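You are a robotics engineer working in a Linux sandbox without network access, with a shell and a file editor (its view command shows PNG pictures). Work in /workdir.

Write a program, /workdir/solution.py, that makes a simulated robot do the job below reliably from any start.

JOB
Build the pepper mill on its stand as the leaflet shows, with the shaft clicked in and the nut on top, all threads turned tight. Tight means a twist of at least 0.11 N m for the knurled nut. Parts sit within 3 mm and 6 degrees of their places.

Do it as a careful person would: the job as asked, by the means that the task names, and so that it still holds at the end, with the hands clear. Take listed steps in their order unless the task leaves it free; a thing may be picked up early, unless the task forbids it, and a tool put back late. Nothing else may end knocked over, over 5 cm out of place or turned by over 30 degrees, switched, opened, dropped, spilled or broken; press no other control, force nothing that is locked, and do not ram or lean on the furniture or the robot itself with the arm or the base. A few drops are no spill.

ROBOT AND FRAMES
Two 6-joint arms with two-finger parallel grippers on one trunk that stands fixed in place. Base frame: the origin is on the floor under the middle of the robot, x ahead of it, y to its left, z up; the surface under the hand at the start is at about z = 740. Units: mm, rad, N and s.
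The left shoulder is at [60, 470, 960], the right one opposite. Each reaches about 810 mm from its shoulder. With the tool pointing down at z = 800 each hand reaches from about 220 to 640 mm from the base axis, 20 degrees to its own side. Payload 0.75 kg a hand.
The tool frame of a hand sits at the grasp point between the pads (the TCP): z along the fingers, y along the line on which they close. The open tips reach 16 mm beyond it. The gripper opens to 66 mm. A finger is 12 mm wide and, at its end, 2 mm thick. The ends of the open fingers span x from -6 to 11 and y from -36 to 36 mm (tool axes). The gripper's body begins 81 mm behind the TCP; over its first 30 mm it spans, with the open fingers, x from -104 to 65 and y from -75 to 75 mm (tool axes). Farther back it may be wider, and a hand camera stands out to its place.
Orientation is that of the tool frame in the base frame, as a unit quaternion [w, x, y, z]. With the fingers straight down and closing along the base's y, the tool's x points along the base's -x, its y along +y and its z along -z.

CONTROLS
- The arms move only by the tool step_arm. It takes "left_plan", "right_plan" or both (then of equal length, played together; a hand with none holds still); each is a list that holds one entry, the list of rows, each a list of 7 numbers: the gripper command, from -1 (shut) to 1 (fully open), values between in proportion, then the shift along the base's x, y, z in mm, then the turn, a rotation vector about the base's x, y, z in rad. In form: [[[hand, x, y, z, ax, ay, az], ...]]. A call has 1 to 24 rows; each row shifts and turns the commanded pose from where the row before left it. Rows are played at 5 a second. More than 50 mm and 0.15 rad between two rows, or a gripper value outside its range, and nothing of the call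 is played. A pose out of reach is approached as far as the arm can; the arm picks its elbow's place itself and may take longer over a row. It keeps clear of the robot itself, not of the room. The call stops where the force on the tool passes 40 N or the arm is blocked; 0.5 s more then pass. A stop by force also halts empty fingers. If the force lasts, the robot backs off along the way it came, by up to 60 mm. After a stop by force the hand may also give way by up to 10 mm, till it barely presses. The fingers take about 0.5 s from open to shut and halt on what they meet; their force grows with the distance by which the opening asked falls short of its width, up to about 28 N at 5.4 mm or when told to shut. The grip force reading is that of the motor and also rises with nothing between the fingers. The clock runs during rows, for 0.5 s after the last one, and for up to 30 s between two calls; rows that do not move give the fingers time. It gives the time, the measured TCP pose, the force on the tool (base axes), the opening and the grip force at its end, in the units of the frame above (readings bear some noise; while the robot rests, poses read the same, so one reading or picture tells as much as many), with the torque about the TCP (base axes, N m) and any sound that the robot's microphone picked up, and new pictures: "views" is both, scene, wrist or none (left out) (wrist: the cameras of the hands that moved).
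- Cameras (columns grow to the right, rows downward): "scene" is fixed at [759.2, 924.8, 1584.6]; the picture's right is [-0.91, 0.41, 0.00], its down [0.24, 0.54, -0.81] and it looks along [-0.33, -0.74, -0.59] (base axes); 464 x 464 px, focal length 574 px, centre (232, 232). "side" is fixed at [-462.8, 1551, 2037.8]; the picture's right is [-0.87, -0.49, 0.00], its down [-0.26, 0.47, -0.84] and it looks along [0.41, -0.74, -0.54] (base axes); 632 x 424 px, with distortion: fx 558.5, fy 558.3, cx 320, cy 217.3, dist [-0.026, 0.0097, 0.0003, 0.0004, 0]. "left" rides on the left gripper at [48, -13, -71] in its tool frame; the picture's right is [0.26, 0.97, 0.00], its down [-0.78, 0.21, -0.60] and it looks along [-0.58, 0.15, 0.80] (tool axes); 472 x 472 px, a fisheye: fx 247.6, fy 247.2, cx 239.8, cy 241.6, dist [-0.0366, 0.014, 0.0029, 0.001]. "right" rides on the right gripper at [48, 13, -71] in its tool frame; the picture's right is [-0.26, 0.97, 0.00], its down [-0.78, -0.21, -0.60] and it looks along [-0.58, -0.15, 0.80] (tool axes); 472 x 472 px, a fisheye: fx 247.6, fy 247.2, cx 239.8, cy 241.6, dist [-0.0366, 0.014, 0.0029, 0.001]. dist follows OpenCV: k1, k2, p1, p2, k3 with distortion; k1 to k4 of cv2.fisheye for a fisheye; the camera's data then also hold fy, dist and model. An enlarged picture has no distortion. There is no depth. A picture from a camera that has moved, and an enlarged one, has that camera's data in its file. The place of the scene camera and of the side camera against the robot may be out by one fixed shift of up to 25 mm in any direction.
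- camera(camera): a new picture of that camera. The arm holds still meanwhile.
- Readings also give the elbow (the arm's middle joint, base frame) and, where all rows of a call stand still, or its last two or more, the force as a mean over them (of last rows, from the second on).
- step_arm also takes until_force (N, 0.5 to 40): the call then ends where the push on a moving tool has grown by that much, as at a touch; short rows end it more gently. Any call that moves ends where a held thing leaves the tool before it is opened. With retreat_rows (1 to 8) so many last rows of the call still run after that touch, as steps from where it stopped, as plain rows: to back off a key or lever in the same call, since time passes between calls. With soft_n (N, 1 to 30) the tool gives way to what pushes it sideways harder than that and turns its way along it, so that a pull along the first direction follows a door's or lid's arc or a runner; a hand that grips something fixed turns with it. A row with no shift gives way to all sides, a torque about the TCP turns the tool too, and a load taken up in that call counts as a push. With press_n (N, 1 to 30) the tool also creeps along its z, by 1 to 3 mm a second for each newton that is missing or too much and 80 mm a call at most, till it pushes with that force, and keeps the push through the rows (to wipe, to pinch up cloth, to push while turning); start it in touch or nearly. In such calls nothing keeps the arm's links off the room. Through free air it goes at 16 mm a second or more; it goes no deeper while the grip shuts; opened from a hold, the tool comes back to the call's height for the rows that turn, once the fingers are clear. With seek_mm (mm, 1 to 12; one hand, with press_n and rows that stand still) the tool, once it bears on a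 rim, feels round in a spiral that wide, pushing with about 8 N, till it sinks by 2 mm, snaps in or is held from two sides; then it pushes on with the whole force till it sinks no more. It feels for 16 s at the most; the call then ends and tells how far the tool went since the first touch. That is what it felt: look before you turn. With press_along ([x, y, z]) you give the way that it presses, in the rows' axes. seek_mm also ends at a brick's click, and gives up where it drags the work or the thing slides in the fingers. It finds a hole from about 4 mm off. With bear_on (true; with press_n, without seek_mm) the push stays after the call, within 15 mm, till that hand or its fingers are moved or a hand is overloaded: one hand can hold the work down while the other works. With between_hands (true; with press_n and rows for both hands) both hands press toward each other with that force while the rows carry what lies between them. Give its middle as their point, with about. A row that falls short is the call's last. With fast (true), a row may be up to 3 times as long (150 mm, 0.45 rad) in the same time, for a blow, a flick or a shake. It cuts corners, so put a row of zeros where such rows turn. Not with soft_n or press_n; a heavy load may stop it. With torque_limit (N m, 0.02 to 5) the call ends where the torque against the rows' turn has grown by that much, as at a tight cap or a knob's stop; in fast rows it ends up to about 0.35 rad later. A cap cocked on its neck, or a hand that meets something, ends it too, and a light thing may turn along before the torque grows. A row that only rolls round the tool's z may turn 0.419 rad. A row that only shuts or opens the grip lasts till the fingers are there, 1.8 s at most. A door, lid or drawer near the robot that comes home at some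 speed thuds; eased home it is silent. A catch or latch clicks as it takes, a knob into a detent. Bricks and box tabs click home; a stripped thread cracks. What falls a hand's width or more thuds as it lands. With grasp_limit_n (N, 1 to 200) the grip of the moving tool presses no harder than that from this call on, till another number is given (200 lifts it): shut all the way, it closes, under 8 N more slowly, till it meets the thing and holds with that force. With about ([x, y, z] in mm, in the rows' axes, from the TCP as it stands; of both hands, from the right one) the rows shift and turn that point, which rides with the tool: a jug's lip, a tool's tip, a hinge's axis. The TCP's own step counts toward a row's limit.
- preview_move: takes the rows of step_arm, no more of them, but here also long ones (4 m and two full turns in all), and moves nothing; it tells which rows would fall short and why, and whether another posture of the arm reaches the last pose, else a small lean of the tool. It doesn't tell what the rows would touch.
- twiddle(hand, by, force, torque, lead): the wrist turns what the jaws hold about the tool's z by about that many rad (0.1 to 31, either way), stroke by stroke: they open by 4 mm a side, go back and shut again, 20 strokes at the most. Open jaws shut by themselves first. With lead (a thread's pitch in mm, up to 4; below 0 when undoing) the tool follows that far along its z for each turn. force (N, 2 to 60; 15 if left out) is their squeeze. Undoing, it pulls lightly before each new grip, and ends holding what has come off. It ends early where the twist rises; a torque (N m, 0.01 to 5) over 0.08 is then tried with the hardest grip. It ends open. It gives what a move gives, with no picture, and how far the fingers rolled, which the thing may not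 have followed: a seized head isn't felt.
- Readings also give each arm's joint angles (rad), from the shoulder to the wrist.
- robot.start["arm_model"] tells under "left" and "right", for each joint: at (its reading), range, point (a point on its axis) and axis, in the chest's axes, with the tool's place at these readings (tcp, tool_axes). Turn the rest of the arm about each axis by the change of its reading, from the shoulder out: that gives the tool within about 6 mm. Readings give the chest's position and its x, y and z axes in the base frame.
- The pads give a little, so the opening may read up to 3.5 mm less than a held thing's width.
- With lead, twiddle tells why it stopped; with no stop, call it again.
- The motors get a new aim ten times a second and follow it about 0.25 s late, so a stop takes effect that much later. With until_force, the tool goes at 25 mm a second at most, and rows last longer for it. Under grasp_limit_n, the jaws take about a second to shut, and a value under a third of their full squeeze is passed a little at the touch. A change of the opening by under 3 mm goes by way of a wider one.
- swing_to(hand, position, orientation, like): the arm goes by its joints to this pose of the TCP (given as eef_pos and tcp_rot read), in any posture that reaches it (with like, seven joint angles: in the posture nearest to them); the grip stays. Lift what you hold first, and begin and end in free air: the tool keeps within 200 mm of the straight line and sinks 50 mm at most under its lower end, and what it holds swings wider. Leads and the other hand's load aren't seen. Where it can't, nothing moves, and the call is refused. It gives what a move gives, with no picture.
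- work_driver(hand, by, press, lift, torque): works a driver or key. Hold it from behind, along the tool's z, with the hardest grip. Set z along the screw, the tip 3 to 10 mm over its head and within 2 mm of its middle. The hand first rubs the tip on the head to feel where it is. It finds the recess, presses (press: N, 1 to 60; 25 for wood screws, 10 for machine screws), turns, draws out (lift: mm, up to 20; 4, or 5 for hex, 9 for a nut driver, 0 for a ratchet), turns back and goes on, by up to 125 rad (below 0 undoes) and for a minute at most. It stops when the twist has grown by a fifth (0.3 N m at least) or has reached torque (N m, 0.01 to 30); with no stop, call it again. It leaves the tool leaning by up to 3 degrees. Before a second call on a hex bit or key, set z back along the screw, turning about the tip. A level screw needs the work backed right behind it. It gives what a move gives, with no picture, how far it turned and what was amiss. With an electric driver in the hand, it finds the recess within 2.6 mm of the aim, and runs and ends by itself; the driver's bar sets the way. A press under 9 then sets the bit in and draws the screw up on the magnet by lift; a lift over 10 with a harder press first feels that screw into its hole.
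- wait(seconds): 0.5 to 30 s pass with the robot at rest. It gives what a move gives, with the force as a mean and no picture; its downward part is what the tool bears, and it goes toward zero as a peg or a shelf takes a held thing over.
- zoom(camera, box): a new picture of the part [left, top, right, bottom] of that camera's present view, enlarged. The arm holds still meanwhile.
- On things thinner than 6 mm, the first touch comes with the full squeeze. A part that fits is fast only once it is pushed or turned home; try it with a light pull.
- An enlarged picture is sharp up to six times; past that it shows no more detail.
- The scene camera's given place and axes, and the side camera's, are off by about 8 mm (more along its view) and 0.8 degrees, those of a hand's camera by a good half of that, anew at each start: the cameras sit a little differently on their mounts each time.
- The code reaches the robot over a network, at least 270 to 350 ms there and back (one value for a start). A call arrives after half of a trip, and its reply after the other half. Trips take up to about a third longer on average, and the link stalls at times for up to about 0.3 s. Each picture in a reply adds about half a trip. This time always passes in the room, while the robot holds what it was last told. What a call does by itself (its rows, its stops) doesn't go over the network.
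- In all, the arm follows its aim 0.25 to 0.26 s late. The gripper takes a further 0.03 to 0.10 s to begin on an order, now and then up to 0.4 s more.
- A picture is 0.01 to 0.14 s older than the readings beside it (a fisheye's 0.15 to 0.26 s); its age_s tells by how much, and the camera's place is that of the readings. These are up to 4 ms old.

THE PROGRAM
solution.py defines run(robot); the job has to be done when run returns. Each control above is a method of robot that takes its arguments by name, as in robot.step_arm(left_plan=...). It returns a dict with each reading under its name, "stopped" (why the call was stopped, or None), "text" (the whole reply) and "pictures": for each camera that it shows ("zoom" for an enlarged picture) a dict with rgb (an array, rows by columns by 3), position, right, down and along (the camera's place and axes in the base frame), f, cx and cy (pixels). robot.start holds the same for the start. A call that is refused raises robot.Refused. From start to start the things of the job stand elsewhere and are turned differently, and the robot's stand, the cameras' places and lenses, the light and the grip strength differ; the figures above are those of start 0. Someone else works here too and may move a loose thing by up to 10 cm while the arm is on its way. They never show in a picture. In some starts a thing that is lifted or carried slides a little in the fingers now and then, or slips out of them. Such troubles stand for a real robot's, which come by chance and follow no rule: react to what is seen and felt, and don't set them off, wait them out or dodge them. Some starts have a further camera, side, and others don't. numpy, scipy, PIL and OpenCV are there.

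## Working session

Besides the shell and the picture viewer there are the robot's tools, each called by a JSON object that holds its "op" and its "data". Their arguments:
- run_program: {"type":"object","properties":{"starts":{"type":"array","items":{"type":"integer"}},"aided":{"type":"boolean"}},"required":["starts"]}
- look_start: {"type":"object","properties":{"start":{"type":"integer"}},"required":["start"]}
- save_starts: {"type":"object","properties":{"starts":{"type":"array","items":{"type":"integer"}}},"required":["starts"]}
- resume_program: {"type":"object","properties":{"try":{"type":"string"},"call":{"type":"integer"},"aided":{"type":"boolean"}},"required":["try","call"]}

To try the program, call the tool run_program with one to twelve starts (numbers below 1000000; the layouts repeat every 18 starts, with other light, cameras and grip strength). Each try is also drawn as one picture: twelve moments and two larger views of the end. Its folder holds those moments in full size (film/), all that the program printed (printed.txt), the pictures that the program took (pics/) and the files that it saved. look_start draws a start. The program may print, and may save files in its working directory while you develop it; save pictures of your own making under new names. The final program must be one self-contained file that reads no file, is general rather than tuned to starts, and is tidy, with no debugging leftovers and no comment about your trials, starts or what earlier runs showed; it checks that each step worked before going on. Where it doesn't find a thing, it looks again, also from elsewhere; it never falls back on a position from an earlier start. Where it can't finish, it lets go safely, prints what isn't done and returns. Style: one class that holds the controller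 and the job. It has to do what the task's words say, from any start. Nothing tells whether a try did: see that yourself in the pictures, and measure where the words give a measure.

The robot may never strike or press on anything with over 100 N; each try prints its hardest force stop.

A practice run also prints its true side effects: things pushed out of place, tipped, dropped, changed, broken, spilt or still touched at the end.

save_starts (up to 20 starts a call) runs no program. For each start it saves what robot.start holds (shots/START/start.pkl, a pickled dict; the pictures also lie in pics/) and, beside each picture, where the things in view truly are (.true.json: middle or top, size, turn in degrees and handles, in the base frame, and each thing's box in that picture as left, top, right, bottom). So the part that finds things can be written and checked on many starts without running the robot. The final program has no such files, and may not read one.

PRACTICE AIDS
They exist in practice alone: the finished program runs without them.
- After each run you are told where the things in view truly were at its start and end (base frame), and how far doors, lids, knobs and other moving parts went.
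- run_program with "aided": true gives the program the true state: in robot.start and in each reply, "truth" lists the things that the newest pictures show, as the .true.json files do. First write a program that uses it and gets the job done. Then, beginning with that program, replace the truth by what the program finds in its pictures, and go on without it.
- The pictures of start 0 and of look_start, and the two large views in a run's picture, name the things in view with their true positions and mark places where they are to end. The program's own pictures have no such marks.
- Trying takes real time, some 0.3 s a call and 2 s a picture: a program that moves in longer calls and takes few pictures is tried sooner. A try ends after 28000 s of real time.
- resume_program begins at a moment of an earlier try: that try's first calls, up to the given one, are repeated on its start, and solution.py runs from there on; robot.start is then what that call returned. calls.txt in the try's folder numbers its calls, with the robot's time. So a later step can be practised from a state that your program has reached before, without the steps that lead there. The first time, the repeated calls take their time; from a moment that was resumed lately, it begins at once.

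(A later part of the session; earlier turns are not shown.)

{"op": "run_program", "data": {"starts": [36,41,42,43,44,49,47,55,38,40], "aided": true}}

```text
start 36: the program ran to its end; ended at 1485 s after 893 calls; force stops 0; side effects: none; picture: runs/029_start36/film.png
truly, at the start (base frame, mm): mill stand middle [557.0, -150.0, 751.0], turned -121.0 degrees; grinding ring middle [462.0, -639.0, 747.0], turned -92.0 degrees; mill spring middle [388.0, -18.0, 751.0], turned 174.0 degrees; mill foot middle [568.0, 283.0, 766.0], turned -135.0 degrees; mill band middle [322.0, 145.0, 749.0], turned 23.0 degrees; mill waist middle [460.0, 26.0, 775.0], turned -86.0 degrees; mill window middle [353.0, 288.0, 762.0], turned -141.0 degrees; mill shoulder middle [589.0, 14.0, 755.0], turned 65.0 degrees; guide bush middle [325.0, -235.0, 748.0], turned 147.0 degrees; drive plate middle [493.0, -422.0, 756.0], turned -123.0 degrees; mill head middle [308.0, -79.0, 763.0], turned -95.0 degrees; mill shaft middle [554.0, -305.0, 850.0], turned 153.0 degrees; knurled nut middle [390.0, -253.0, 749.0], turned 12.0 degrees; mill body board middle [455.0, 160.0, 745.0], turned -90.0 degrees; mill works board middle [448.0, -470.0, 751.0], turned -83.0 degrees
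truly, at the end (base frame, mm): mill stand middle [557.0, -149.0, 751.0], turned -121.0 degrees; grinding ring middle [558.0, -149.0, 773.0], turned -52.0 degrees; mill spring middle [558.0, -149.0, 791.0], turned 146.0 degrees; mill foot middle [558.0, -148.0, 787.0], turned 165.0 degrees; mill band middle [559.0, -148.0, 812.0], turned 54.0 degrees; mill waist middle [558.0, -148.0, 841.0], turned -96.0 degrees; mill window middle [559.0, -148.0, 875.0], turned -58.0 degrees; mill shoulder middle [558.0, -149.0, 900.0], turned -14.0 degrees; guide bush middle [558.0, -149.0, 915.0], turned 46.0 degrees; drive plate middle [557.0, -150.0, 929.0], turned -34.0 degrees; mill head middle [558.0, -149.0, 938.0], turned -168.0 degrees; mill shaft middle [557.0, -149.0, 862.0], turned 56.0 degrees; knurled nut middle [557.0, -149.0, 969.0], turned 87.0 degrees; mill works board middle [448.0, -470.0, 751.0], turned -83.0 degrees
The mill is built, its nut is tight and its shaft is clicked in.

start 41: the program ran to its end; ended at 1477 s after 765 calls; force stops 1, the hardest at 40 N; side effects: none; picture: runs/029_start41/film.png
truly, at the start (base frame, mm): mill stand middle [552.0, 4.0, 751.0], turned -12.0 degrees; grinding ring middle [503.0, -308.0, 757.0], turned -70.0 degrees; mill spring middle [414.0, -404.0, 761.0], turned 177.0 degrees; mill foot middle [592.0, 325.0, 760.0], turned 67.0 degrees; mill band middle [529.0, 506.0, 759.0], turned 17.0 degrees; mill waist middle [332.0, 85.0, 765.0], turned -47.0 degrees; mill window middle [464.0, 342.0, 764.0], turned 126.0 degrees; mill shoulder middle [323.0, 342.0, 755.0], turned 61.0 degrees; guide bush middle [315.0, -131.0, 748.0], turned 53.0 degrees; drive plate middle [286.0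, -208.0, 746.0], turned -5.0 degrees; mill head middle [320.0, 247.0, 763.0], turned 48.0 degrees; mill shaft middle [483.0, -544.0, 755.0], turned -179.0 degrees; knurled nut middle [428.0, -162.0, 759.0], turned 16.0 degrees; mill body board middle [469.0, 360.0, 745.0], turned -88.0 degrees; mill works board middle [455.0, -260.0, 751.0], turned -90.0 degrees
truly, at the end (base frame, mm): mill stand middle [485.0, 55.0, 751.0], turned -13.0 degrees; grinding ring middle [503.0, -308.0, 757.0], turned -70.0 degrees; mill spring middle [414.0, -404.0, 761.0], turned 177.0 degrees; mill foot middle [592.0, 325.0, 760.0], turned 67.0 degrees; mill band middle [529.0, 506.0, 759.0], turned 17.0 degrees; mill waist middle [333.0, 86.0, 765.0], turned -46.0 degrees; mill window middle [464.0, 342.0, 764.0], turned 126.0 degrees; mill shoulder middle [323.0, 342.0, 755.0], turned 61.0 degrees; guide bush middle [314.0, -131.0, 748.0], turned 52.0 degrees; drive plate middle [286.0, -208.0, 746.0], turned -5.0 degrees; mill head middle [320.0, 247.0, 763.0], turned 48.0 degrees; mill shaft middle [398.0, -52.0, 841.0], turned 155.0 degrees; knurled nut middle [428.0, -162.0, 759.0], turned 16.0 degrees; checked napkin middle [414.0, -633.0, 754.0], its own corners [[447.0, -602.0, 741.0], [471.0, -727.0, 741.0], [440.0, -587.0, 748.0], [351.0, -538.0, 741.0]], 31% lying open; mill body board middle [469.0, 360.0, 745.0], turned -88.0 degrees; mill works board middle [455.0, -260.0, 751.0], turned -90.0 degrees
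Not done: the shaft is not in its place (the shaft is no longer there). Still to put on: shaft, ring, spring, foot, band, waist, window, shoulder, bush, plate, head, nut. The nut may not be tight.

start 42: the program ran to its end; ended at 2586 s after 1041 calls; force stops 0; side effects: none; picture: runs/029_start42/film.png
truly, at the start (base frame, mm): mill stand middle [582.0, -17.0, 751.0], turned -94.0 degrees; grinding ring middle [587.0, -392.0, 747.0], turned -136.0 degrees; mill spring middle [500.0, -539.0, 751.0], turned -62.0 degrees; mill foot middle [493.0, 304.0, 770.0], turned -168.0 degrees; mill band middle [314.0, 369.0, 749.0], turned 65.0 degrees; mill waist middle [494.0, 394.0, 775.0], turned 75.0 degrees; mill window middle [330.0, 186.0, 754.0], turned 160.0 degrees; mill shoulder middle [312.0, -3.0, 755.0], turned 154.0 degrees; guide bush middle [326.0, -505.0, 748.0], turned 8.0 degrees; drive plate middle [485.0, -310.0, 756.0], turned -86.0 degrees; mill head middle [587.0, 308.0, 763.0], turned -13.0 degrees; mill shaft middle [498.0, -201.0, 860.0], turned -127.0 degrees; knurled nut middle [308.0, -150.0, 749.0], turned -39.0 degrees; mill works board middle [459.0, -330.0, 751.0], turned -90.0 degrees; mill body board middle [455.0, 260.0, 745.0], turned -90.0 degrees
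truly, at the end (base frame, mm): mill stand middle [582.0, -17.0, 751.0], turned -94.0 degrees; grinding ring middle [587.0, -392.0, 747.0], turned -136.0 degrees; mill spring middle [500.0, -539.0, 751.0], turned -62.0 degrees; mill foot middle [493.0, 304.0, 770.0], turned -168.0 degrees; mill band middle [314.0, 369.0, 749.0], turned 65.0 degrees; mill waist middle [494.0, 394.0, 775.0], turned 75.0 degrees; mill window middle [330.0, 186.0, 754.0], turned 160.0 degrees; mill shoulder middle [312.0, -3.0, 755.0], turned 154.0 degrees; guide bush middle [326.0, -505.0, 748.0], turned 8.0 degrees; drive plate middle [485.0, -310.0, 756.0], turned -86.0 degrees; mill head middle [587.0, 308.0, 763.0], turned -13.0 degrees; mill shaft middle [312.0, -391.0, 850.0], turned -135.0 degrees; knurled nut middle [308.0, -150.0, 749.0], turned -39.0 degrees; mill works board middle [459.0, -330.0, 751.0], turned -90.0 degrees; checked napkin middle [411.0, -732.0, 755.0], its own corners [[436.0, -699.0, 741.0], [472.0, -825.0, 741.0], [437.0, -689.0, 749.0], [352.0, -637.0, 741.0]], 31% lying open; mill body board middle [455.0, 260.0, 745.0], turned -90.0 degrees

start 43: the program ran to its end; ended at 669 s after 300 calls; force stops 0; side effects: none; picture: runs/029_start43/film.png
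truly, at the start (base frame, mm): mill stand middle [448.0, 75.0, 751.0], turned 26.0 degrees; grinding ring middle [360.0, -72.0, 747.0], turned 160.0 degrees; mill spring middle [647.0, -283.0, 751.0], turned -111.0 degrees; mill foot middle [441.0, 593.0, 760.0], turned -37.0 degrees; mill band middle [458.0, 378.0, 759.0], turned 91.0 degrees; mill waist middle [557.0, 240.0, 771.0], turned -80.0 degrees; mill window middle [633.0, 549.0, 754.0], turned 42.0 degrees; mill shoulder middle [535.0, 324.0, 765.0], turned 1.0 degrees; guide bush middle [637.0, -69.0, 748.0], turned -14.0 degrees; drive plate middle [589.0, -265.0, 756.0], turned -63.0 degrees; mill head middle [636.0, 115.0, 763.0], turned 85.0 degrees; mill shaft middle [271.0, -139.0, 735.0], turned -83.0 degrees; knurled nut middle [628.0, -363.0, 749.0], turned -22.0 degrees; mill works board middle [505.0, -210.0, 751.0], turned -90.0 degrees; mill body board middle [505.0, 410.0, 745.0], turned -90.0 degrees
truly, at the end (base frame, mm): mill stand middle [448.0, 75.0, 751.0], turned 26.0 degrees; grinding ring middle [360.0, -72.0, 747.0], turned 160.0 degrees; mill spring middle [647.0, -283.0, 751.0], turned -111.0 degrees; mill foot middle [441.0, 593.0, 760.0], turned -37.0 degrees; mill band middle [458.0, 378.0, 759.0], turned 91.0 degrees; mill waist middle [557.0, 240.0, 771.0], turned -80.0 degrees; mill window middle [633.0, 549.0, 754.0], turned 42.0 degrees; mill shoulder middle [535.0, 324.0, 765.0], turned 1.0 degrees; guide bush middle [637.0, -69.0, 748.0], turned -14.0 degrees; drive plate middle [589.0, -265.0, 756.0], turned -63.0 degrees; mill head middle [636.0, 115.0, 763.0], turned 85.0 degrees; mill shaft middle [271.0, -139.0, 735.0], turned -83.0 degrees; knurled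 nut middle [628.0, -363.0, 749.0], turned -22.0 degrees; checked napkin middle [461.0, -582.0, 755.0], its own corners [[486.0, -549.0, 741.0], [522.0, -675.0, 741.0], [487.0, -539.0, 749.0], [402.0, -487.0, 741.0]], 31% lying open; mill body board middle [505.0, 410.0, 745.0], turned -90.0 degrees
Not done: the shaft is not in its place (the shaft is no longer there). Still to put on: shaft, ring, spring, foot, band, waist, window, shoulder, bush, plate, head, nut. The nut may not be tight.

start 44: the program ran to its end; ended at 1516 s after 863 calls; force stops 0; side effects: none; picture: runs/029_start44/film.png
truly, at the start (base frame, mm): mill stand middle [359.0, -121.0, 751.0], turned -158.0 degrees; grinding ring middle [559.0, -496.0, 747.0], turned -131.0 degrees; mill spring middle [265.0, -334.0, 751.0], turned -111.0 degrees; mill foot middle [523.0, 294.0, 767.0], turned 135.0 degrees; mill band middle [535.0, -12.0, 749.0], turned -142.0 degrees; mill waist middle [273.0, 89.0, 765.0], turned 103.0 degrees; mill window middle [342.0, 281.0, 764.0], turned -177.0 degrees; mill shoulder middle [427.0, 298.0, 765.0], turned -157.0 degrees; guide bush middle [460.0, -263.0, 754.0], turned 49.0 degrees; drive plate middle [424.0, -373.0, 756.0], turned 31.0 degrees; mill head middle [505.0, 173.0, 773.0], turned 82.0 degrees; mill shaft middle [387.0, -558.0, 860.0], turned -6.0 degrees; knurled nut middle [539.0, -328.0, 749.0], turned -152.0 degrees; mill works board middle [434.0, -430.0, 751.0], turned -77.0 degrees; mill body board middle [427.0, 202.0, 745.0], turned -85.0 degrees; pepper mill leaflet middle [714.0, -50.0, 873.0], turned -89.0 degrees
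truly, at the end (base frame, mm): mill stand middle [359.0, -121.0, 751.0], turned -158.0 degrees; grinding ring middle [359.0, -122.0, 773.0], turned 136.0 degrees; mill spring middle [359.0, -122.0, 791.0], turned 155.0 degrees; mill foot middle [358.0, -121.0, 787.0], turned 101.0 degrees; mill band middle [359.0, -122.0, 812.0], turned -88.0 degrees; mill waist middle [359.0, -122.0, 841.0], turned -143.0 degrees; mill window middle [358.0, -121.0, 875.0], turned 70.0 degrees; mill shoulder middle [359.0, -121.0, 900.0], turned 82.0 degrees; guide bush middle [359.0, -121.0, 915.0], turned 58.0 degrees; drive plate middle [359.0, -121.0, 929.0], turned 19.0 degrees; mill head middle [360.0, -121.0, 938.0], turned 4.0 degrees; mill shaft middle [359.0, -121.0, 862.0], turned 19.0 degrees; knurled nut middle [359.0, -121.0, 969.0], turned 108.0 degrees; mill works board middle [434.0, -430.0, 751.0], turned -77.0 degrees
The mill is built, its nut is tight and its shaft is clicked in.

start 49: the program ran to its end; ended at 1749 s after 1034 calls; force stops 0; side effects: none; picture: runs/029_start49/film.png
truly, at the start (base frame, mm): mill stand middle [581.0, -103.0, 751.0], turned 107.0 degrees; grinding ring middle [390.0, -404.0, 757.0], turned 61.0 degrees; mill spring middle [317.0, -354.0, 751.0], turned 63.0 degrees; mill foot middle [365.0, 232.0, 760.0], turned -149.0 degrees; mill band middle [316.0, -3.0, 749.0], turned -58.0 degrees; mill waist middle [596.0, 297.0, 775.0], turned 147.0 degrees; mill window middle [594.0, 178.0, 761.0], turned 27.0 degrees; mill shoulder middle [352.0, -156.0, 755.0], turned -10.0 degrees; guide bush middle [325.0, -539.0, 748.0], turned 75.0 degrees; drive plate middle [341.0, -235.0, 746.0],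 turned 147.0 degrees; mill head middle [469.0, 225.0, 773.0], turned -170.0 degrees; mill shaft middle [592.0, -531.0, 850.0], turned -102.0 degrees; knurled nut middle [587.0, -378.0, 749.0], turned 161.0 degrees; mill body board middle [494.0, 202.0, 745.0], turned -100.0 degrees; mill works board middle [455.0, -460.0, 751.0], turned -90.0 degrees
truly, at the end (base frame, mm): mill stand middle [580.0, -103.0, 751.0], turned 106.0 degrees; grinding ring middle [581.0, -103.0, 773.0], turned -19.0 degrees; mill spring middle [580.0, -103.0, 791.0], turned -87.0 degrees; mill foot middle [581.0, -103.0, 787.0], turned -58.0 degrees; mill band middle [581.0, -102.0, 812.0], turned -124.0 degrees; mill waist middle [581.0, -103.0, 841.0], turned 80.0 degrees; mill window middle [580.0, -103.0, 875.0], turned 30.0 degrees; mill shoulder middle [581.0, -103.0, 900.0], turned -150.0 degrees; guide bush middle [580.0, -103.0, 915.0], turned -80.0 degrees; drive plate middle [580.0, -103.0, 929.0], turned -77.0 degrees; mill head middle [581.0, -103.0, 938.0], turned -117.0 degrees; mill shaft middle [580.0, -103.0, 862.0], turned -167.0 degrees; knurled nut middle [580.0, -103.0, 969.0], turned -54.0 degrees; mill works board middle [455.0, -460.0, 751.0], turned -90.0 degrees
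The mill is built, its nut is tight and its shaft is clicked in.

start 47: the program ran to its end; ended at 2354 s after 1036 calls; force stops 0; side effects: none; picture: runs/029_start47/film.png
truly, at the start (base frame, mm): mill stand middle [439.0, 19.0, 751.0], turned 119.0 degrees; grinding ring middle [562.0, -156.0, 747.0], turned -62.0 degrees; mill spring middle [570.0, -394.0, 746.0], turned 98.0 degrees; mill foot middle [396.0, 491.0, 760.0], turned -63.0 degrees; mill band middle [602.0, 300.0, 755.0], turned 17.0 degrees; mill waist middle [594.0, -58.0, 765.0], turned -131.0 degrees; mill window middle [597.0, 408.0, 760.0], turned 95.0 degrees; mill shoulder middle [319.0, 215.0, 755.0], turned -112.0 degrees; guide bush middle [454.0, -489.0, 748.0], turned 155.0 degrees; drive plate middle [487.0, -256.0, 756.0], turned -88.0 degrees; mill head middle [319.0, 374.0, 763.0], turned 2.0 degrees; mill shaft middle [479.0, -140.0, 850.0], turned -162.0 degrees; knurled nut middle [405.0, -287.0, 759.0], turned 124.0 degrees; mill body board middle [489.0, 308.0, 745.0], turned -88.0 degrees; mill works board middle [464.0, -316.0, 751.0], turned -87.0 degrees
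truly, at the end (base frame, mm): mill stand middle [439.0, 19.0, 751.0], turned 119.0 degrees; grinding ring middle [439.0, 18.0, 773.0], turned -27.0 degrees; mill spring middle [439.0, 18.0, 791.0], turned -153.0 degrees; mill foot middle [439.0, 18.0, 786.0], turned -57.0 degrees; mill band middle [440.0, 18.0, 811.0], turned 94.0 degrees; mill waist middle [441.0, 18.0, 841.0], turned -56.0 degrees; mill window middle [441.0, 18.0, 875.0], turned -62.0 degrees; mill shoulder middle [440.0, 18.0, 900.0], turned 75.0 degrees; guide bush middle [440.0, 19.0, 915.0], turned 158.0 degrees; drive plate middle [439.0, 19.0, 929.0], turned 29.0 degrees; mill head middle [439.0, 19.0, 938.0], turned 166.0 degrees; mill shaft middle [439.0, 19.0, 862.0], turned 29.0 degrees; knurled nut middle [405.0, -287.0, 759.0], turned 124.0 degrees; mill works board middle [463.0, -316.0, 751.0], turned -87.0 degrees; pepper mill leaflet middle [795.0, -25.0, 873.0], turned -105.0 degrees; striped tea towel middle [693.0, -665.0, 758.0], its own corners [[680.0, -566.0, 741.0], [594.0, -708.0, 741.0], [765.0, -765.0, 741.0], [777.0, -605.0, 772.0]], 23% lying open

start 55: the program ran to its end; ended at 1426 s after 791 calls; force stops 0; side effects: none; picture: runs/029_start55/film.png
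truly, at the start (base frame, mm): mill stand middle [379.0, -143.0, 751.0], turned 7.0 degrees; grinding ring middle [319.0, -363.0, 755.0], turned 129.0 degrees; mill spring middle [262.0, -175.0, 751.0], turned 166.0 degrees; mill foot middle [367.0, 237.0, 770.0], turned 122.0 degrees; mill band middle [343.0, -21.0, 749.0], turned 9.0 degrees; mill waist middle [516.0, -133.0, 765.0], turned -143.0 degrees; mill window middle [450.0, 366.0, 762.0], turned -157.0 degrees; mill shoulder middle [531.0, 106.0, 761.0], turned 94.0 degrees; guide bush middle [429.0, -393.0, 758.0], turned 52.0 degrees; drive plate middle [453.0, -285.0, 756.0], turned 147.0 degrees; mill head middle [558.0, 246.0, 768.0], turned 68.0 degrees; mill shaft middle [310.0, -464.0, 850.0], turned -5.0 degrees; knurled nut middle [266.0, -358.0, 749.0], turned 170.0 degrees; mill body board middle [441.0, 203.0, 745.0], turned -100.0 degrees; mill works board middle [416.0, -424.0, 751.0], turned -89.0 degrees; pepper mill leaflet middle [741.0, -168.0, 873.0], turned -71.0 degrees
truly, at the end (base frame, mm): mill stand middle [379.0, -143.0, 751.0], turned 7.0 degrees; grinding ring middle [380.0, -143.0, 773.0], turned 72.0 degrees; mill spring middle [380.0, -143.0, 791.0], turned 158.0 degrees; mill foot middle [381.0, -143.0, 787.0], turned -18.0 degrees; mill band middle [381.0, -144.0, 812.0], turned 64.0 degrees; mill waist middle [380.0, -144.0, 841.0], turned -116.0 degrees; mill window middle [380.0, -144.0, 875.0], turned 25.0 degrees; mill shoulder middle [381.0, -144.0, 900.0], turned 51.0 degrees; guide bush middle [380.0, -143.0, 915.0], turned -69.0 degrees; drive plate middle [379.0, -143.0, 929.0], turned 94.0 degrees; mill head middle [380.0, -143.0, 938.0], turned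 -2.0 degrees; mill shaft middle [379.0, -143.0, 862.0], turned -86.0 degrees; knurled nut middle [379.0, -143.0, 969.0], turned 19.0 degrees; mill works board middle [416.0, -424.0, 751.0], turned -89.0 degrees
The mill is built, its nut is tight and its shaft is clicked in.

start 38: the program ran to its end; ended at 1370 s after 802 calls; force stops 0; side effects: none; picture: runs/029_start38/film.png
truly, at the start (base frame, mm): mill stand middle [520.0, -49.0, 751.0], turned 11.0 degrees; grinding ring middle [357.0, -31.0, 747.0], turned -59.0 degrees; mill spring middle [529.0, -185.0, 751.0], turned -77.0 degrees; mill foot middle [564.0, 73.0, 760.0], turned 63.0 degrees; mill band middle [375.0, 149.0, 756.0], turned 112.0 degrees; mill waist middle [323.0, 248.0, 765.0], turned 57.0 degrees; mill window middle [491.0, 388.0, 764.0], turned -138.0 degrees; mill shoulder middle [318.0, 388.0, 755.0], turned -139.0 degrees; guide bush middle [398.0, -159.0, 748.0], turned 144.0 degrees; drive plate middle [618.0, -338.0, 746.0], turned -143.0 degrees; mill head middle [467.0, 170.0, 773.0], turned 2.0 degrees; mill shaft middle [422.0, -556.0, 850.0], turned -143.0 degrees; knurled nut middle [523.0, -227.0, 759.0], turned 78.0 degrees; mill works board middle [455.0, -360.0, 751.0], turned -90.0 degrees; mill body board middle [482.0, 263.0, 745.0], turned -91.0 degrees
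truly, at the end (base frame, mm): mill stand middle [520.0, -49.0, 751.0], turned 11.0 degrees; grinding ring middle [521.0, -50.0, 773.0], turned -24.0 degrees; mill spring middle [520.0, -49.0, 791.0], turned -43.0 degrees; mill foot middle [522.0, -50.0, 787.0], turned 97.0 degrees; mill band middle [521.0, -49.0, 812.0], turned -143.0 degrees; mill waist middle [521.0, -49.0, 841.0], turned -64.0 degrees; mill window middle [521.0, -49.0, 875.0], turned -81.0 degrees; mill shoulder middle [521.0, -49.0, 900.0], turned -25.0 degrees; guide bush middle [521.0, -49.0, 915.0], turned -162.0 degrees; drive plate middle [520.0, -49.0, 929.0], turned -83.0 degrees; mill head middle [520.0, -50.0, 938.0], turned -76.0 degrees; mill shaft middle [520.0, -49.0, 862.0], turned 97.0 degrees; knurled nut middle [520.0, -49.0, 969.0], turned -49.0 degrees; mill works board middle [455.0, -360.0, 751.0], turned -90.0 degrees; checked napkin middle [411.0, -732.0, 755.0], its own corners [[436.0, -699.0, 741.0], [472.0, -825.0, 741.0], [437.0, -689.0, 749.0], [352.0, -637.0, 741.0]], 31% lying open
The mill is built, its nut is tight and its shaft is clicked in.

start 40: the program ran to its end; ended at 2114 s after 1287 calls; force stops 0; side effects: none; picture: runs/029_start40/film.png
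truly, at the start (base frame, mm): mill stand middle [505.0, 27.0, 751.0], turned -71.0 degrees; grinding ring middle [587.0, -222.0, 747.0], turned -109.0 degrees; mill spring middle [562.0, -403.0, 751.0], turned 122.0 degrees; mill foot middle [531.0, 523.0, 767.0], turned -79.0 degrees; mill band middle [310.0, 152.0, 749.0], turned -69.0 degrees; mill waist middle [308.0, 448.0, 765.0], turned -89.0 degrees; mill window middle [595.0, 434.0, 754.0], turned 41.0 degrees; mill shoulder middle [384.0, 457.0, 765.0], turned -23.0 degrees; guide bush middle [367.0, -303.0, 758.0], turned -99.0 degrees; drive plate middle [508.0, -103.0, 746.0], turned -125.0 degrees; mill head middle [557.0, 307.0, 770.0], turned -76.0 degrees; mill shaft middle [586.0, -110.0, 850.0], turned 75.0 degrees; knurled nut middle [469.0, -429.0, 749.0], turned -143.0 degrees; mill body board middle [455.0, 360.0, 745.0], turned -90.0 degrees; mill works board middle [412.0, -265.0, 751.0], turned -87.0 degrees
truly, at the end (base frame, mm): mill stand middle [506.0, 27.0, 751.0], turned -71.0 degrees; grinding ring middle [506.0, 27.0, 773.0], turned 167.0 degrees; mill spring middle [506.0, 27.0, 791.0], turned 59.0 degrees; mill foot middle [506.0, 28.0, 787.0], turned -163.0 degrees; mill band middle [507.0, 28.0, 811.0], turned -140.0 degrees; mill waist middle [506.0, 27.0, 841.0], turned -169.0 degrees; mill window middle [507.0, 27.0, 875.0], turned 101.0 degrees; mill shoulder middle [507.0, 27.0, 900.0], turned 84.0 degrees; guide bush middle [506.0, 27.0, 915.0], turned 74.0 degrees; drive plate middle [482.0, 78.0, 771.0], turned -109.0 degrees; mill head middle [557.0, 307.0, 770.0], turned -76.0 degrees; mill shaft middle [506.0, 27.0, 862.0], turned 110.0 degrees; knurled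 nut middle [469.0, -429.0, 749.0], turned -143.0 degrees; checked napkin middle [411.0, -632.0, 755.0], its own corners [[437.0, -598.0, 741.0], [472.0, -725.0, 741.0], [436.0, -590.0, 747.0], [352.0, -537.0, 741.0]], 31% lying open; mill body board middle [455.0, 360.0, 745.0], turned -90.0 degrees; mill works board middle [412.0, -265.0, 751.0], turned -87.0 degrees
Not done: the plate is not in its place (the plate is nowhere to be found). Still to put on: plate, head, nut. The nut may not be tight.
```

```bash
cd /workdir; for s in 41; do echo "=== $s"; W=200 dev/lg 029_start$s | grep -v "^\[[0-9]* [0-9]*s\] \(shut\|step_arm \['heard: \(pop\|snap\)\)" | head -70; done
```

```text
=== 41
[84 106s] CHECKPOINT ready real 837 cpu 195
[84 106s] [('stand', np.float64(1.02), np.float64(4.0)), ('shaft', np.float64(0.73), np.float64(5.0)), ('ring', np.float64(1.0), np.float64(6.0)), ('spring', np.float64(0.91), np.float64(6.0)), ('foot
[89 142s] inspect stand e[63.6 -40.8 2.1] lean 7.7/0 yaw -1.9 score 0.32 0.13 right v [34, 35]
[93 147s] inspect shaft e[5.6 1.3 0.4] lean 96.5/96 score 0.82 0.47 right v [36, 37]
[100 159s] inspect window e[2.6 0.3 0.3] lean 0.3/0 score 1.01 0.25 left v [38, 39]
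[107 170s] inspect shaft e[5.6 1.3 1.6] lean 95.9/96 score 0.86 0.44 right v [40, 41]
[107 170s] plan shaft 5.598693919784967 right [6.05 -0. 49.37] lean 46 True
[107 170s] relay 3.6628555393774276 right [5.87 -0. 49.79] lean 42 [[0. 0. 1.]
 [410. -56. 740.64]]
[111 183s] grasp shaft e[3.6 0.4 -0.1] lean 96.5/96 score 0.21 [-0.9 -0.9 -0.7 0.5 -0.1 -0.6] right v [42]
[114 188s] at grip right [483.2 -484.2 768.] [0.2 0.4 0.5 -0.1 -0.1 0.3] F [3.8, -2.4, -0.8] M [0.15, 0.1, 0.15] o 24.2 0.0
[117 191s] in hand shaft e[5.7 -0.6 -1.6] lean 97.3/96 score 0.39 [1.2 -0. -0.7 -0.7 -0.9 -0.5] right v [43]
[121 197s] in hand shaft e[7.1 -6.6 1.2] lean 4.6/1 yaw -0.7 score 0.16 [-1.2 1. 4.4 0.4 4.7 0.6] right v [44]
[121 197s] in hand shaft e[1.6 2.9 2.5] lean 1.5/1 yaw -0.3 score 0.34 [2.5 0.1 6.2 0.2 -1.4 -0.] right v [45]
[123 202s] set down shaft [0.8 1.8 2.8 0.5 0.2 -0.4] F [-5.1, -5.1, 10.7] o 4.2 true [-76. -112. -12.] tilt 2 yaw 22.0
[132 215s] inspect shaft e[3.3 1.1 2.9] lean 0.5/0 yaw 8.7 score 1.07 0.47 right v [46, 47]
[132 215s] plan shaft 5.679244533844368 right [6.05 -0. 49.37] lean 46 True
[137 224s] grasp shaft e[2.8 2.1 1.9] lean 0.9/0 yaw 7.7 score 0.33 [-0. 0.6 -1. -0.2 -0.3 -0.9] right v [48]
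[140 229s] at grip right [412.1 -59.2 791.] [-0.4 0.6 -0.4 -0.1 -0.1 0.2] F [-11.3, -8.2, 4.0] M [0.04, -0.13, -0.18] o 24.0 0.0
[143 232s] in hand shaft e[2.1 1.8 2.2] lean 1.3/0 yaw 0.8 score 0.37 [0.7 0. -0.8 -0.6 -0.2 -0.5] right v [49]
[143 232s] CHECKPOINT held_shaft real 1008 cpu 213
[148 238s] sight score 0.04 [-4.4 1.1 -0.9 -0. 0. 0.6] right v [50, 51]
[148 238s] TROUBLE the stand is not where it was
[151 241s] in hand shaft e[2.3 3. 3.1] lean 0.6/1 yaw 1.3 score 0.35 [-0.1 0. 0. -0.1 -0.2 -0.1] right v [52]
[160 254s] set down shaft [1.7 9.4 10.8 2.1 -0. -0.3] F [-12.0, -7.8, 26.7] o 4.2 true [-78. -23. 10.] tilt 9 yaw 11.0
[169 267s] inspect shaft e[137.3 96.5 -5.3] lean 101.7/100 score 0.23 0.15 right v [53, 54]
[176 279s] nearby shaft [(array([234., 96.]), np.float64(0.34)), (array([227., 68.]), np.float64(0.4)), (array([390., -11.]), np.float64(0.31)), (array([258., -21.]), np.float64(0.56)), (array([378.
[183 313s] inspect shaft e[183.2 -108.1 3.4] lean 90.1/100 score 0.24 0.16 right v [57, 58]
[187 320s] inspect shaft e[-20.3 132.6 8.5] lean 92.2/100 score 0.23 0.16 right v [59, 60]
[191 328s] inspect shaft e[4.6 0.4 1.8] lean 100.0/100 score 0.91 0.44 right v [61, 62]
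[191 328s] plan shaft inf left [2.58 -0. 52.97] lean 46 False
[191 328s] relay 10.051603501708717 left [6.49 -0. 74.7] lean 70 [[0. 0. 1.]
 [410. 16. 741.95]]
[200 348s] grasp shaft e[2.4 -0.2 0.9] lean 99.7/100 score 0.29 [-2.1 -0.9 -1.4 0.8 0.3 -0.] left v [63]
[204 354s] at grip left [314.3 2.4 761.6] [0.3 -0.6 -0.7 -0.1 -0.1 -0.1] F [3.0, -12.3, -6.0] M [-0.2, 0.02, -0.1] o 24.2 0.0
[207 357s] in hand shaft e[2.1 -1.9 4.3] lean 97.8/100 score 0.25 [-1.2 -0.6 -2. -0.1 1.8 -0.2] left v [64]
[207 357s] in hand shaft e[2.2 -2. 4.9] lean 97.3/100 score 0.26 [-1.4 -0.7 -2.3 -0.1 2.2 -0.3] left v [65]
[211 364s] in hand shaft e[3.2 5.3 -0.6] lean 3.3/6 yaw -1.1 score 0.15 [-1.3 0.7 1.8 -0.9 -3. 0.2] left v [66]
[211 364s] in hand shaft e[3. 4.8 -0.5] lean 3.6/6 yaw -1.1 score 0.20 [-1.1 0.7 2. -0.8 -3.4 0.2] left v [67]
[220 376s] set down shaft [1.1 -1.6 -0.4 -0.3 -0.2 -0.1] F [-3.9, 1.5, 18.5] o 4.2 true [-78. -47. 10.] tilt 5 yaw 80.0
[230 391s] inspect shaft e[141.5 120.2 8.] lean 90.1/97 score 0.21 0.16 left v [68, 69]
[234 400s] nearby shaft [(array([230., 73.]), np.float64(0.32)), (array([361., -17.]), np.float64(0.92)), (array([368., -85.]), np.float64(0.52)), (array([444., 6.]), np.float64(0.23)), (array([458
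[238 424s] inspect shaft e[2.9 -0.2 1.] lean 96.9/97 score 0.75 0.37 left v [72, 73]
[238 424s] plan shaft 8.263481525697472 right [6.05 -0. 49.37] lean 46 True
[238 424s] relay 6.34843506742101 right [6.32 -0. 48.5] lean 54 [[0. 0. 1.]
 [410. -8. 741.74]]
[245 441s] grasp shaft e[2.6 1. 0.3] lean 97.1/97 score 0.32 [-0.1 1.1 -0.3 0.2 0. -0.1] right v [74]
[248 446s] at grip right [355.6 -62.8 769.] [0.1 0.5 -0.2 0.3 0. -0.2] F [-5.5, -5.7, 5.2] M [-0.17, -0.11, -0.23] o 24.2 0.1
[251 448s] in hand shaft e[4.6 0.9 -3.7] lean 99.3/97 score 0.32 [1.4 -0.1 0.7 -0.3 -2.7 -0.7] right v [75]
[255 455s] in hand shaft e[8.4 1.8 2.7] lean 0.8/2 yaw -1.0 score 0.32 [0.5 0.1 -0.5 -0.1 -0.2 -0.4] right v [76]
[264 466s] set down shaft [3.5 -0.8 1.6 0.2 -0.6 -0.2] F [-6.6, -16.2, 10.6] o 4.2 true [-77. -63. -12.] tilt 1 yaw -90.0
[277 485s] inspect shaft e[1.2 0.9 1.9] lean 0.4/1 yaw -3.1 score 1.01 0.40 left v [77, 78]
[277 485s] plan shaft 5.148660174769734 left [0. 5.87 49.79] lean 42 True
[283 496s] grasp shaft e[1.9 -1.5 2.3] lean 0.9/0 yaw -2.9 score 0.32 [0. 0.6 0.4 0.5 -0.2 0.2] left v [79]
[286 501s] at grip left [411. -6.5 792.1] [0.5 -0.7 -0. -0.2 -0.1 0.3] F [-6.0, 6.4, 4.5] M [0.06, 0.17, -0.18] o 24.0 0.0
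[289 504s] in hand shaft e[1.7 -1.5 2.8] lean 0.7/1 yaw 0.7 score 0.26 [0.2 0.2 -0.3 0.3 0.6 0.1] left v [80]
[289 504s] in hand shaft e[1.7 -1.5 2.8] lean 0.7/1 yaw 0.7 score 0.26 [0.2 0.2 -0.3 0.3 0.6 0.1] left v [81]
[289 504s] CHECKPOINT held_shaft real 1450 cpu 292
[295 515s] sight score 0.07 [-6.4 2. 0.6 0. -0. -0.7] left v [82, 83]
[295 515s] TROUBLE the stand is not where it was
[297 517s] REFUSED swing_to swing_to was refused: it found no way there; nothing moved [449. 35. 830.] [0.82 0.74 0. 1.25 0.09 0.83 -0.26] [0.94 0.68 1.23 -0.64 0.65 -2.] [-0.04 -0.39 
[300 526s] in hand shaft e[28.2 49.8 42.6] lean 3.7/75 score 0.09 [-2.3 -1.2 5.9 -0.6 -0.5 -0.5] left v [84]
[300 526s] in hand shaft e[27.4 49.6 38.4] lean 3.8/75 score 0.07 [-4.8 -0.8 9.3 -0.6 -0.8 -0.5] left v [85]
[314 548s] inspect shaft e[96.1 64.9 -36.7] lean 109.9/100 score 0.16 0.16 right v [86, 87]
[318 555s] nearby shaft [(array([245., 68.]), np.float64(0.26)), (array([415., 42.]), np.float64(1.08)), (array([416., 49.]), np.float64(0.96)), (array([393., -159.]), np.float64(0.68)), (array([4
[322 582s] inspect shaft e[2.8 1.6 -0.3] lean 100.4/100 score 0.97 0.39 right v [90, 91]
[322 582s] plan shaft 6.782012634653924 right [6.05 -0. 49.37] lean 46 True
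[322 582s] relay 5.06802714958116 right [6.05 -0. 49.37] lean 46 [[0. 0. 1.]
 [410. -8. 752.49]]
[327 597s] grasp shaft e[3.2 1.3 -0.6] lean 101.0/100 score 0.29 [-0.4 -0.4 0.7 0.5 -0.5 0.3] right v [92]
```

```bash
cd /workdir; for s in 42 43; do echo "=== $s"; W=200 dev/lg 029_start$s | grep -v "^\[[0-9]* [0-9]*s\] \(shut\|step_arm \['heard: \(pop\|snap\)\)" | head -34; done
```

```text
=== 42
[84 113s] CHECKPOINT ready real 623 cpu 100
[84 113s] [('stand', np.float64(0.96), np.float64(6.0)), ('shaft', np.float64(0.99), np.float64(4.0)), ('ring', np.float64(1.06), np.float64(5.0)), ('spring', np.float64(1.06), np.float64(3.0)), ('foo
[90 151s] inspect stand e[2.7 -4.8 0.6] lean 0.2/0 yaw -0.9 score 1.00 0.41 right v [34, 35]
[98 164s] inspect foot e[7.4 -4.4 -1.3] lean 0.2/0 score 0.55 0.27 left v [36, 37]
[102 170s] inspect waist e[8. -4.2 -2.4] lean 0.1/0 score 0.91 0.37 left v [38, 39]
[111 187s] inspect shaft e[3.1 -1.9 0.9] lean 0.7/0 yaw 20.1 score 0.83 0.32 right v [40, 41]
[111 187s] plan shaft inf left [2.58 -0. 52.97] lean 46 False
[111 187s] relay 3.108914342011593 right [-5.87 -0. 49.79] lean 42 [[0. 0. 1.]
 [314. -248. 740.86]]
[115 222s] grasp shaft e[0.2 -3.6 0.5] lean 0.5/0 yaw 19.8 score 0.34 [-1.3 -0.3 -0.4 0.8 -0.8 -0.3] right v [42]
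[118 227s] at grip right [492.5 -202.6 800.3] [-0.6 0. 0.1 0.1 0.1 -0.1] F [-6.6, -5.5, 3.9] M [-0.24, -0.02, -0.22] o 24.0 0.0
[121 230s] in hand shaft e[3.1 -3.3 1.1] lean 2.1/1 yaw -2.0 score 0.37 [0.8 -0.3 -0.1 -0. -2. -0.3] right v [43]
[124 235s] in hand shaft e[0.6 -1. 2.5] lean 0.3/1 yaw -0.8 score 0.34 [-0.3 0. 0.2 0.1 -0.2 -0.1] right v [44]
[126 240s] set down shaft [0.6 0.2 1.3 0. 0.1 0.2] F [-10.9, -7.9, 14.5] o 4.2 true [-269. -229. -12.] tilt 1 yaw 91.0
[134 250s] inspect shaft e[1. -0.8 1.7] lean 0.1/0 yaw 6.1 score 1.09 0.42 right v [45, 46]
[134 250s] plan shaft inf left [2.58 -0. 52.97] lean 46 False
[134 250s] relay 2.8169725850654856 right [5.87 -0. 49.79] lean 42 [[0. 0. 1.]
 [314. -344. 741.67]]
[138 286s] grasp shaft e[1.2 -1.1 1.7] lean 0.6/0 yaw 5.4 score 0.35 [1.1 -0.1 0. 0.1 -0.4 -0.7] right v [47]
[141 291s] at grip right [319.5 -247.8 791.3] [-0.2 -0.6 -0.2 0.2 -0.1 0.2] F [10.6, 5.4, -4.7] M [-0.21, 0.22, 0.09] o 23.8 0.0
[144 294s] in hand shaft e[1.9 -1.8 1.3] lean 0.7/0 yaw 1.6 score 0.34 [0.4 -0.3 -0.2 -0.2 0.1 0.] right v [48]
[146 296s] in hand shaft e[0.4 -0.9 1.5] lean 0.2/1 yaw 1.0 score 0.34 [0. 0. 0. -0.2 -0. 0.1] right v [49]
[150 302s] set down shaft [1.2 0.2 0.4 -0. -0.4 -0.1] F [-4.1, -2.5, 10.9] o 4.2 true [-268. -325. -12.] tilt 1 yaw 89.0
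[159 314s] inspect shaft e[0.3 1.1 1.5] lean 1.0/0 yaw -16.0 score 0.72 0.28 right v [50, 51]
[159 314s] plan shaft inf left [2.58 -0. 52.97] lean 46 False
[159 314s] relay 2.7308794380950525 right [0. 5.87 49.79] lean 42 [[0. 0. 1.]
 [314. -392. 741.42]]
[163 349s] grasp shaft e[-0.7 1.2 1.2] lean 1.0/0 yaw -15.8 score 0.28 [-1. 0.1 -0.4 0. 0. 0.2] right v [52]
[166 354s] at grip right [314.6 -337.2 791.3] [0.2 -0.1 0.4 0.1 -0.1 -0.1] F [-3.1, -1.5, 4.3] M [-0.27, 0.14, -0.13] o 24.0 0.0
[169 357s] in hand shaft e[1. -1.8 1.5] lean 0.3/1 yaw -0.0 score 0.35 [1.3 -0.4 -0.1 -0.4 -1. -0.3] right v [53]
[172 361s] in hand shaft e[0.2 -0.1 2.] lean 0.1/1 yaw 0.2 score 0.34 [-0.1 0. -0.1 -0.3 -0.2 -0.1] right v [54]
[175 367s] set down shaft [-0.9 -0.1 0.6 0. 0.2 -0.2] F [-10.3, -1.2, 19.1] o 4.2 true [-268. -374. -12.] tilt 1 yaw -46.0
[184 378s] inspect shaft e[0.8 -0.9 1.8] lean 0.1/0 yaw 8.9 score 0.93 0.36 right v [55, 56]
[184 378s] plan shaft inf left [2.58 -0. 52.97] lean 46 False
=== 43
[85 111s] CHECKPOINT ready real 838 cpu 197
[85 111s] [('stand', np.float64(0.97), np.float64(5.0)), ('shaft', np.float64(0.68), np.float64(477.0)), ('ring', np.float64(1.03), np.float64(5.0)), ('spring', np.float64(1.0), np.float64(7.0)), ('fo
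[91 150s] inspect stand e[-1.4 3.4 2.9] lean 0.1/0 yaw 0.2 score 1.02 0.39 left v [34, 35]
[97 160s] inspect shaft e[446.2 165.8 22.1] lean 90.4/108 score 0.51 0.26 left v [36, 37]
[102 170s] inspect foot e[-8.4 4.2 3.2] lean 0.4/0 score 0.87 0.31 left v [38, 39]
[106 176s] inspect band e[-5. 4.1 2.1] lean 0.2/0 score 0.97 0.35 left v [40, 41]
[114 190s] inspect shaft e[441.5 340.9 24.2] lean 89.9/108 score 0.32 0.21 left v [42, 43]
[114 190s] plan shaft inf left [2.58 -0. 52.97] lean 46 False
[114 190s] TROUBLE no grip on the shaft is within reach
[120 229s] inspect shaft e[447.8 168.6 15.2] lean 90.4/108 score 0.59 0.24 left v [44, 45]
[120 229s] plan shaft inf left [2.58 -0. 52.97] lean 46 False
[120 229s] TROUBLE no grip on the shaft is within reach
[125 266s] inspect shaft e[442.7 343.9 20.4] lean 93.9/108 score 0.20 0.16 left v [46, 47]
[129 273s] nearby shaft [(array([715., 52.]), np.float64(0.78)), (array([715., 84.]), np.float64(0.71)), (array([753., 138.]), np.float64(0.3))]
[135 290s] inspect shaft e[437.2 292.8 32.1] lean 90.2/108 score 0.20 0.14 left v [50, 51]
[141 302s] inspect shaft e[410.7 247.5 104.3] lean 22.0/108 score 0.16 0.14 left v [52, 53]
[146 312s] inspect shaft e[486.3 288.1 111.2] lean 22.7/108 score 0.05 0.10 left v [54, 55]
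[179 358s] everywhere shaft [(array([457., -356.]), np.float64(0.31)), (array([559., -585.]), np.float64(0.21)), (array([414., -620.]), np.float64(0.3)), (array([408., -501.]), np.float64(0.38)), 
[185 397s] inspect shaft e[-84.8 713.8 18.4] lean 92.6/108 score 0.41 0.21 left v [68, 69]
[185 397s] plan shaft inf left [2.58 -0. 52.97] lean 46 False
[185 397s] relay 7.8644270476546065 left [5.47 -0. 43.5] lean 100 [[-0.7 -0.7 -0.11]
 [403.56 249.56 759.25]]
[189 432s] grasp shaft e[-90.3 710.5 18.7] lean 92.8/108 score 0.07 [-5.6 -2.5 0.6 0.1 -0.2 0.4] left v [70]
[189 432s] TROUBLE the shaft is no longer there
[195 441s] inspect shaft e[16. 787.7 -2.9] lean 113.2/108 score 0.45 0.20 left v [71, 72]
[195 441s] plan shaft 10.025328760230424 left [2.58 -0. 52.97] lean 46 False
[195 441s] relay 5.764290194468454 left [2.58 -0. 52.97] lean 46 [[0. 0. 1.]
 [362. 208. 736.]]
[201 455s] grasp shaft e[16. 791.9 -3.1] lean 113.3/108 score 0.09 [0.2 4.3 0.1 -0.2 0. 0.] left v [73]
[201 455s] TROUBLE the shaft is no longer there
[208 463s] inspect shaft e[-71.1 715.3 21.8] lean 89.7/108 score 0.27 0.18 left v [74, 75]
[213 471s] nearby shaft [(array([427., 589.]), np.float64(0.43)), (array([288., 707.]), np.float64(0.68)), (array([337., 611.]), np.float64(0.4)), (array([288., 686.]), np.float64(0.82)), (array([290.
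[217 488s] inspect shaft e[25.7 737.9 1.3] lean 106.4/108 score 0.13 0.12 left v [78, 79]
[221 495s] inspect shaft e[20.4 729.2 -14.5] lean 108.2/108 score 0.26 0.13 left v [80, 81]
```

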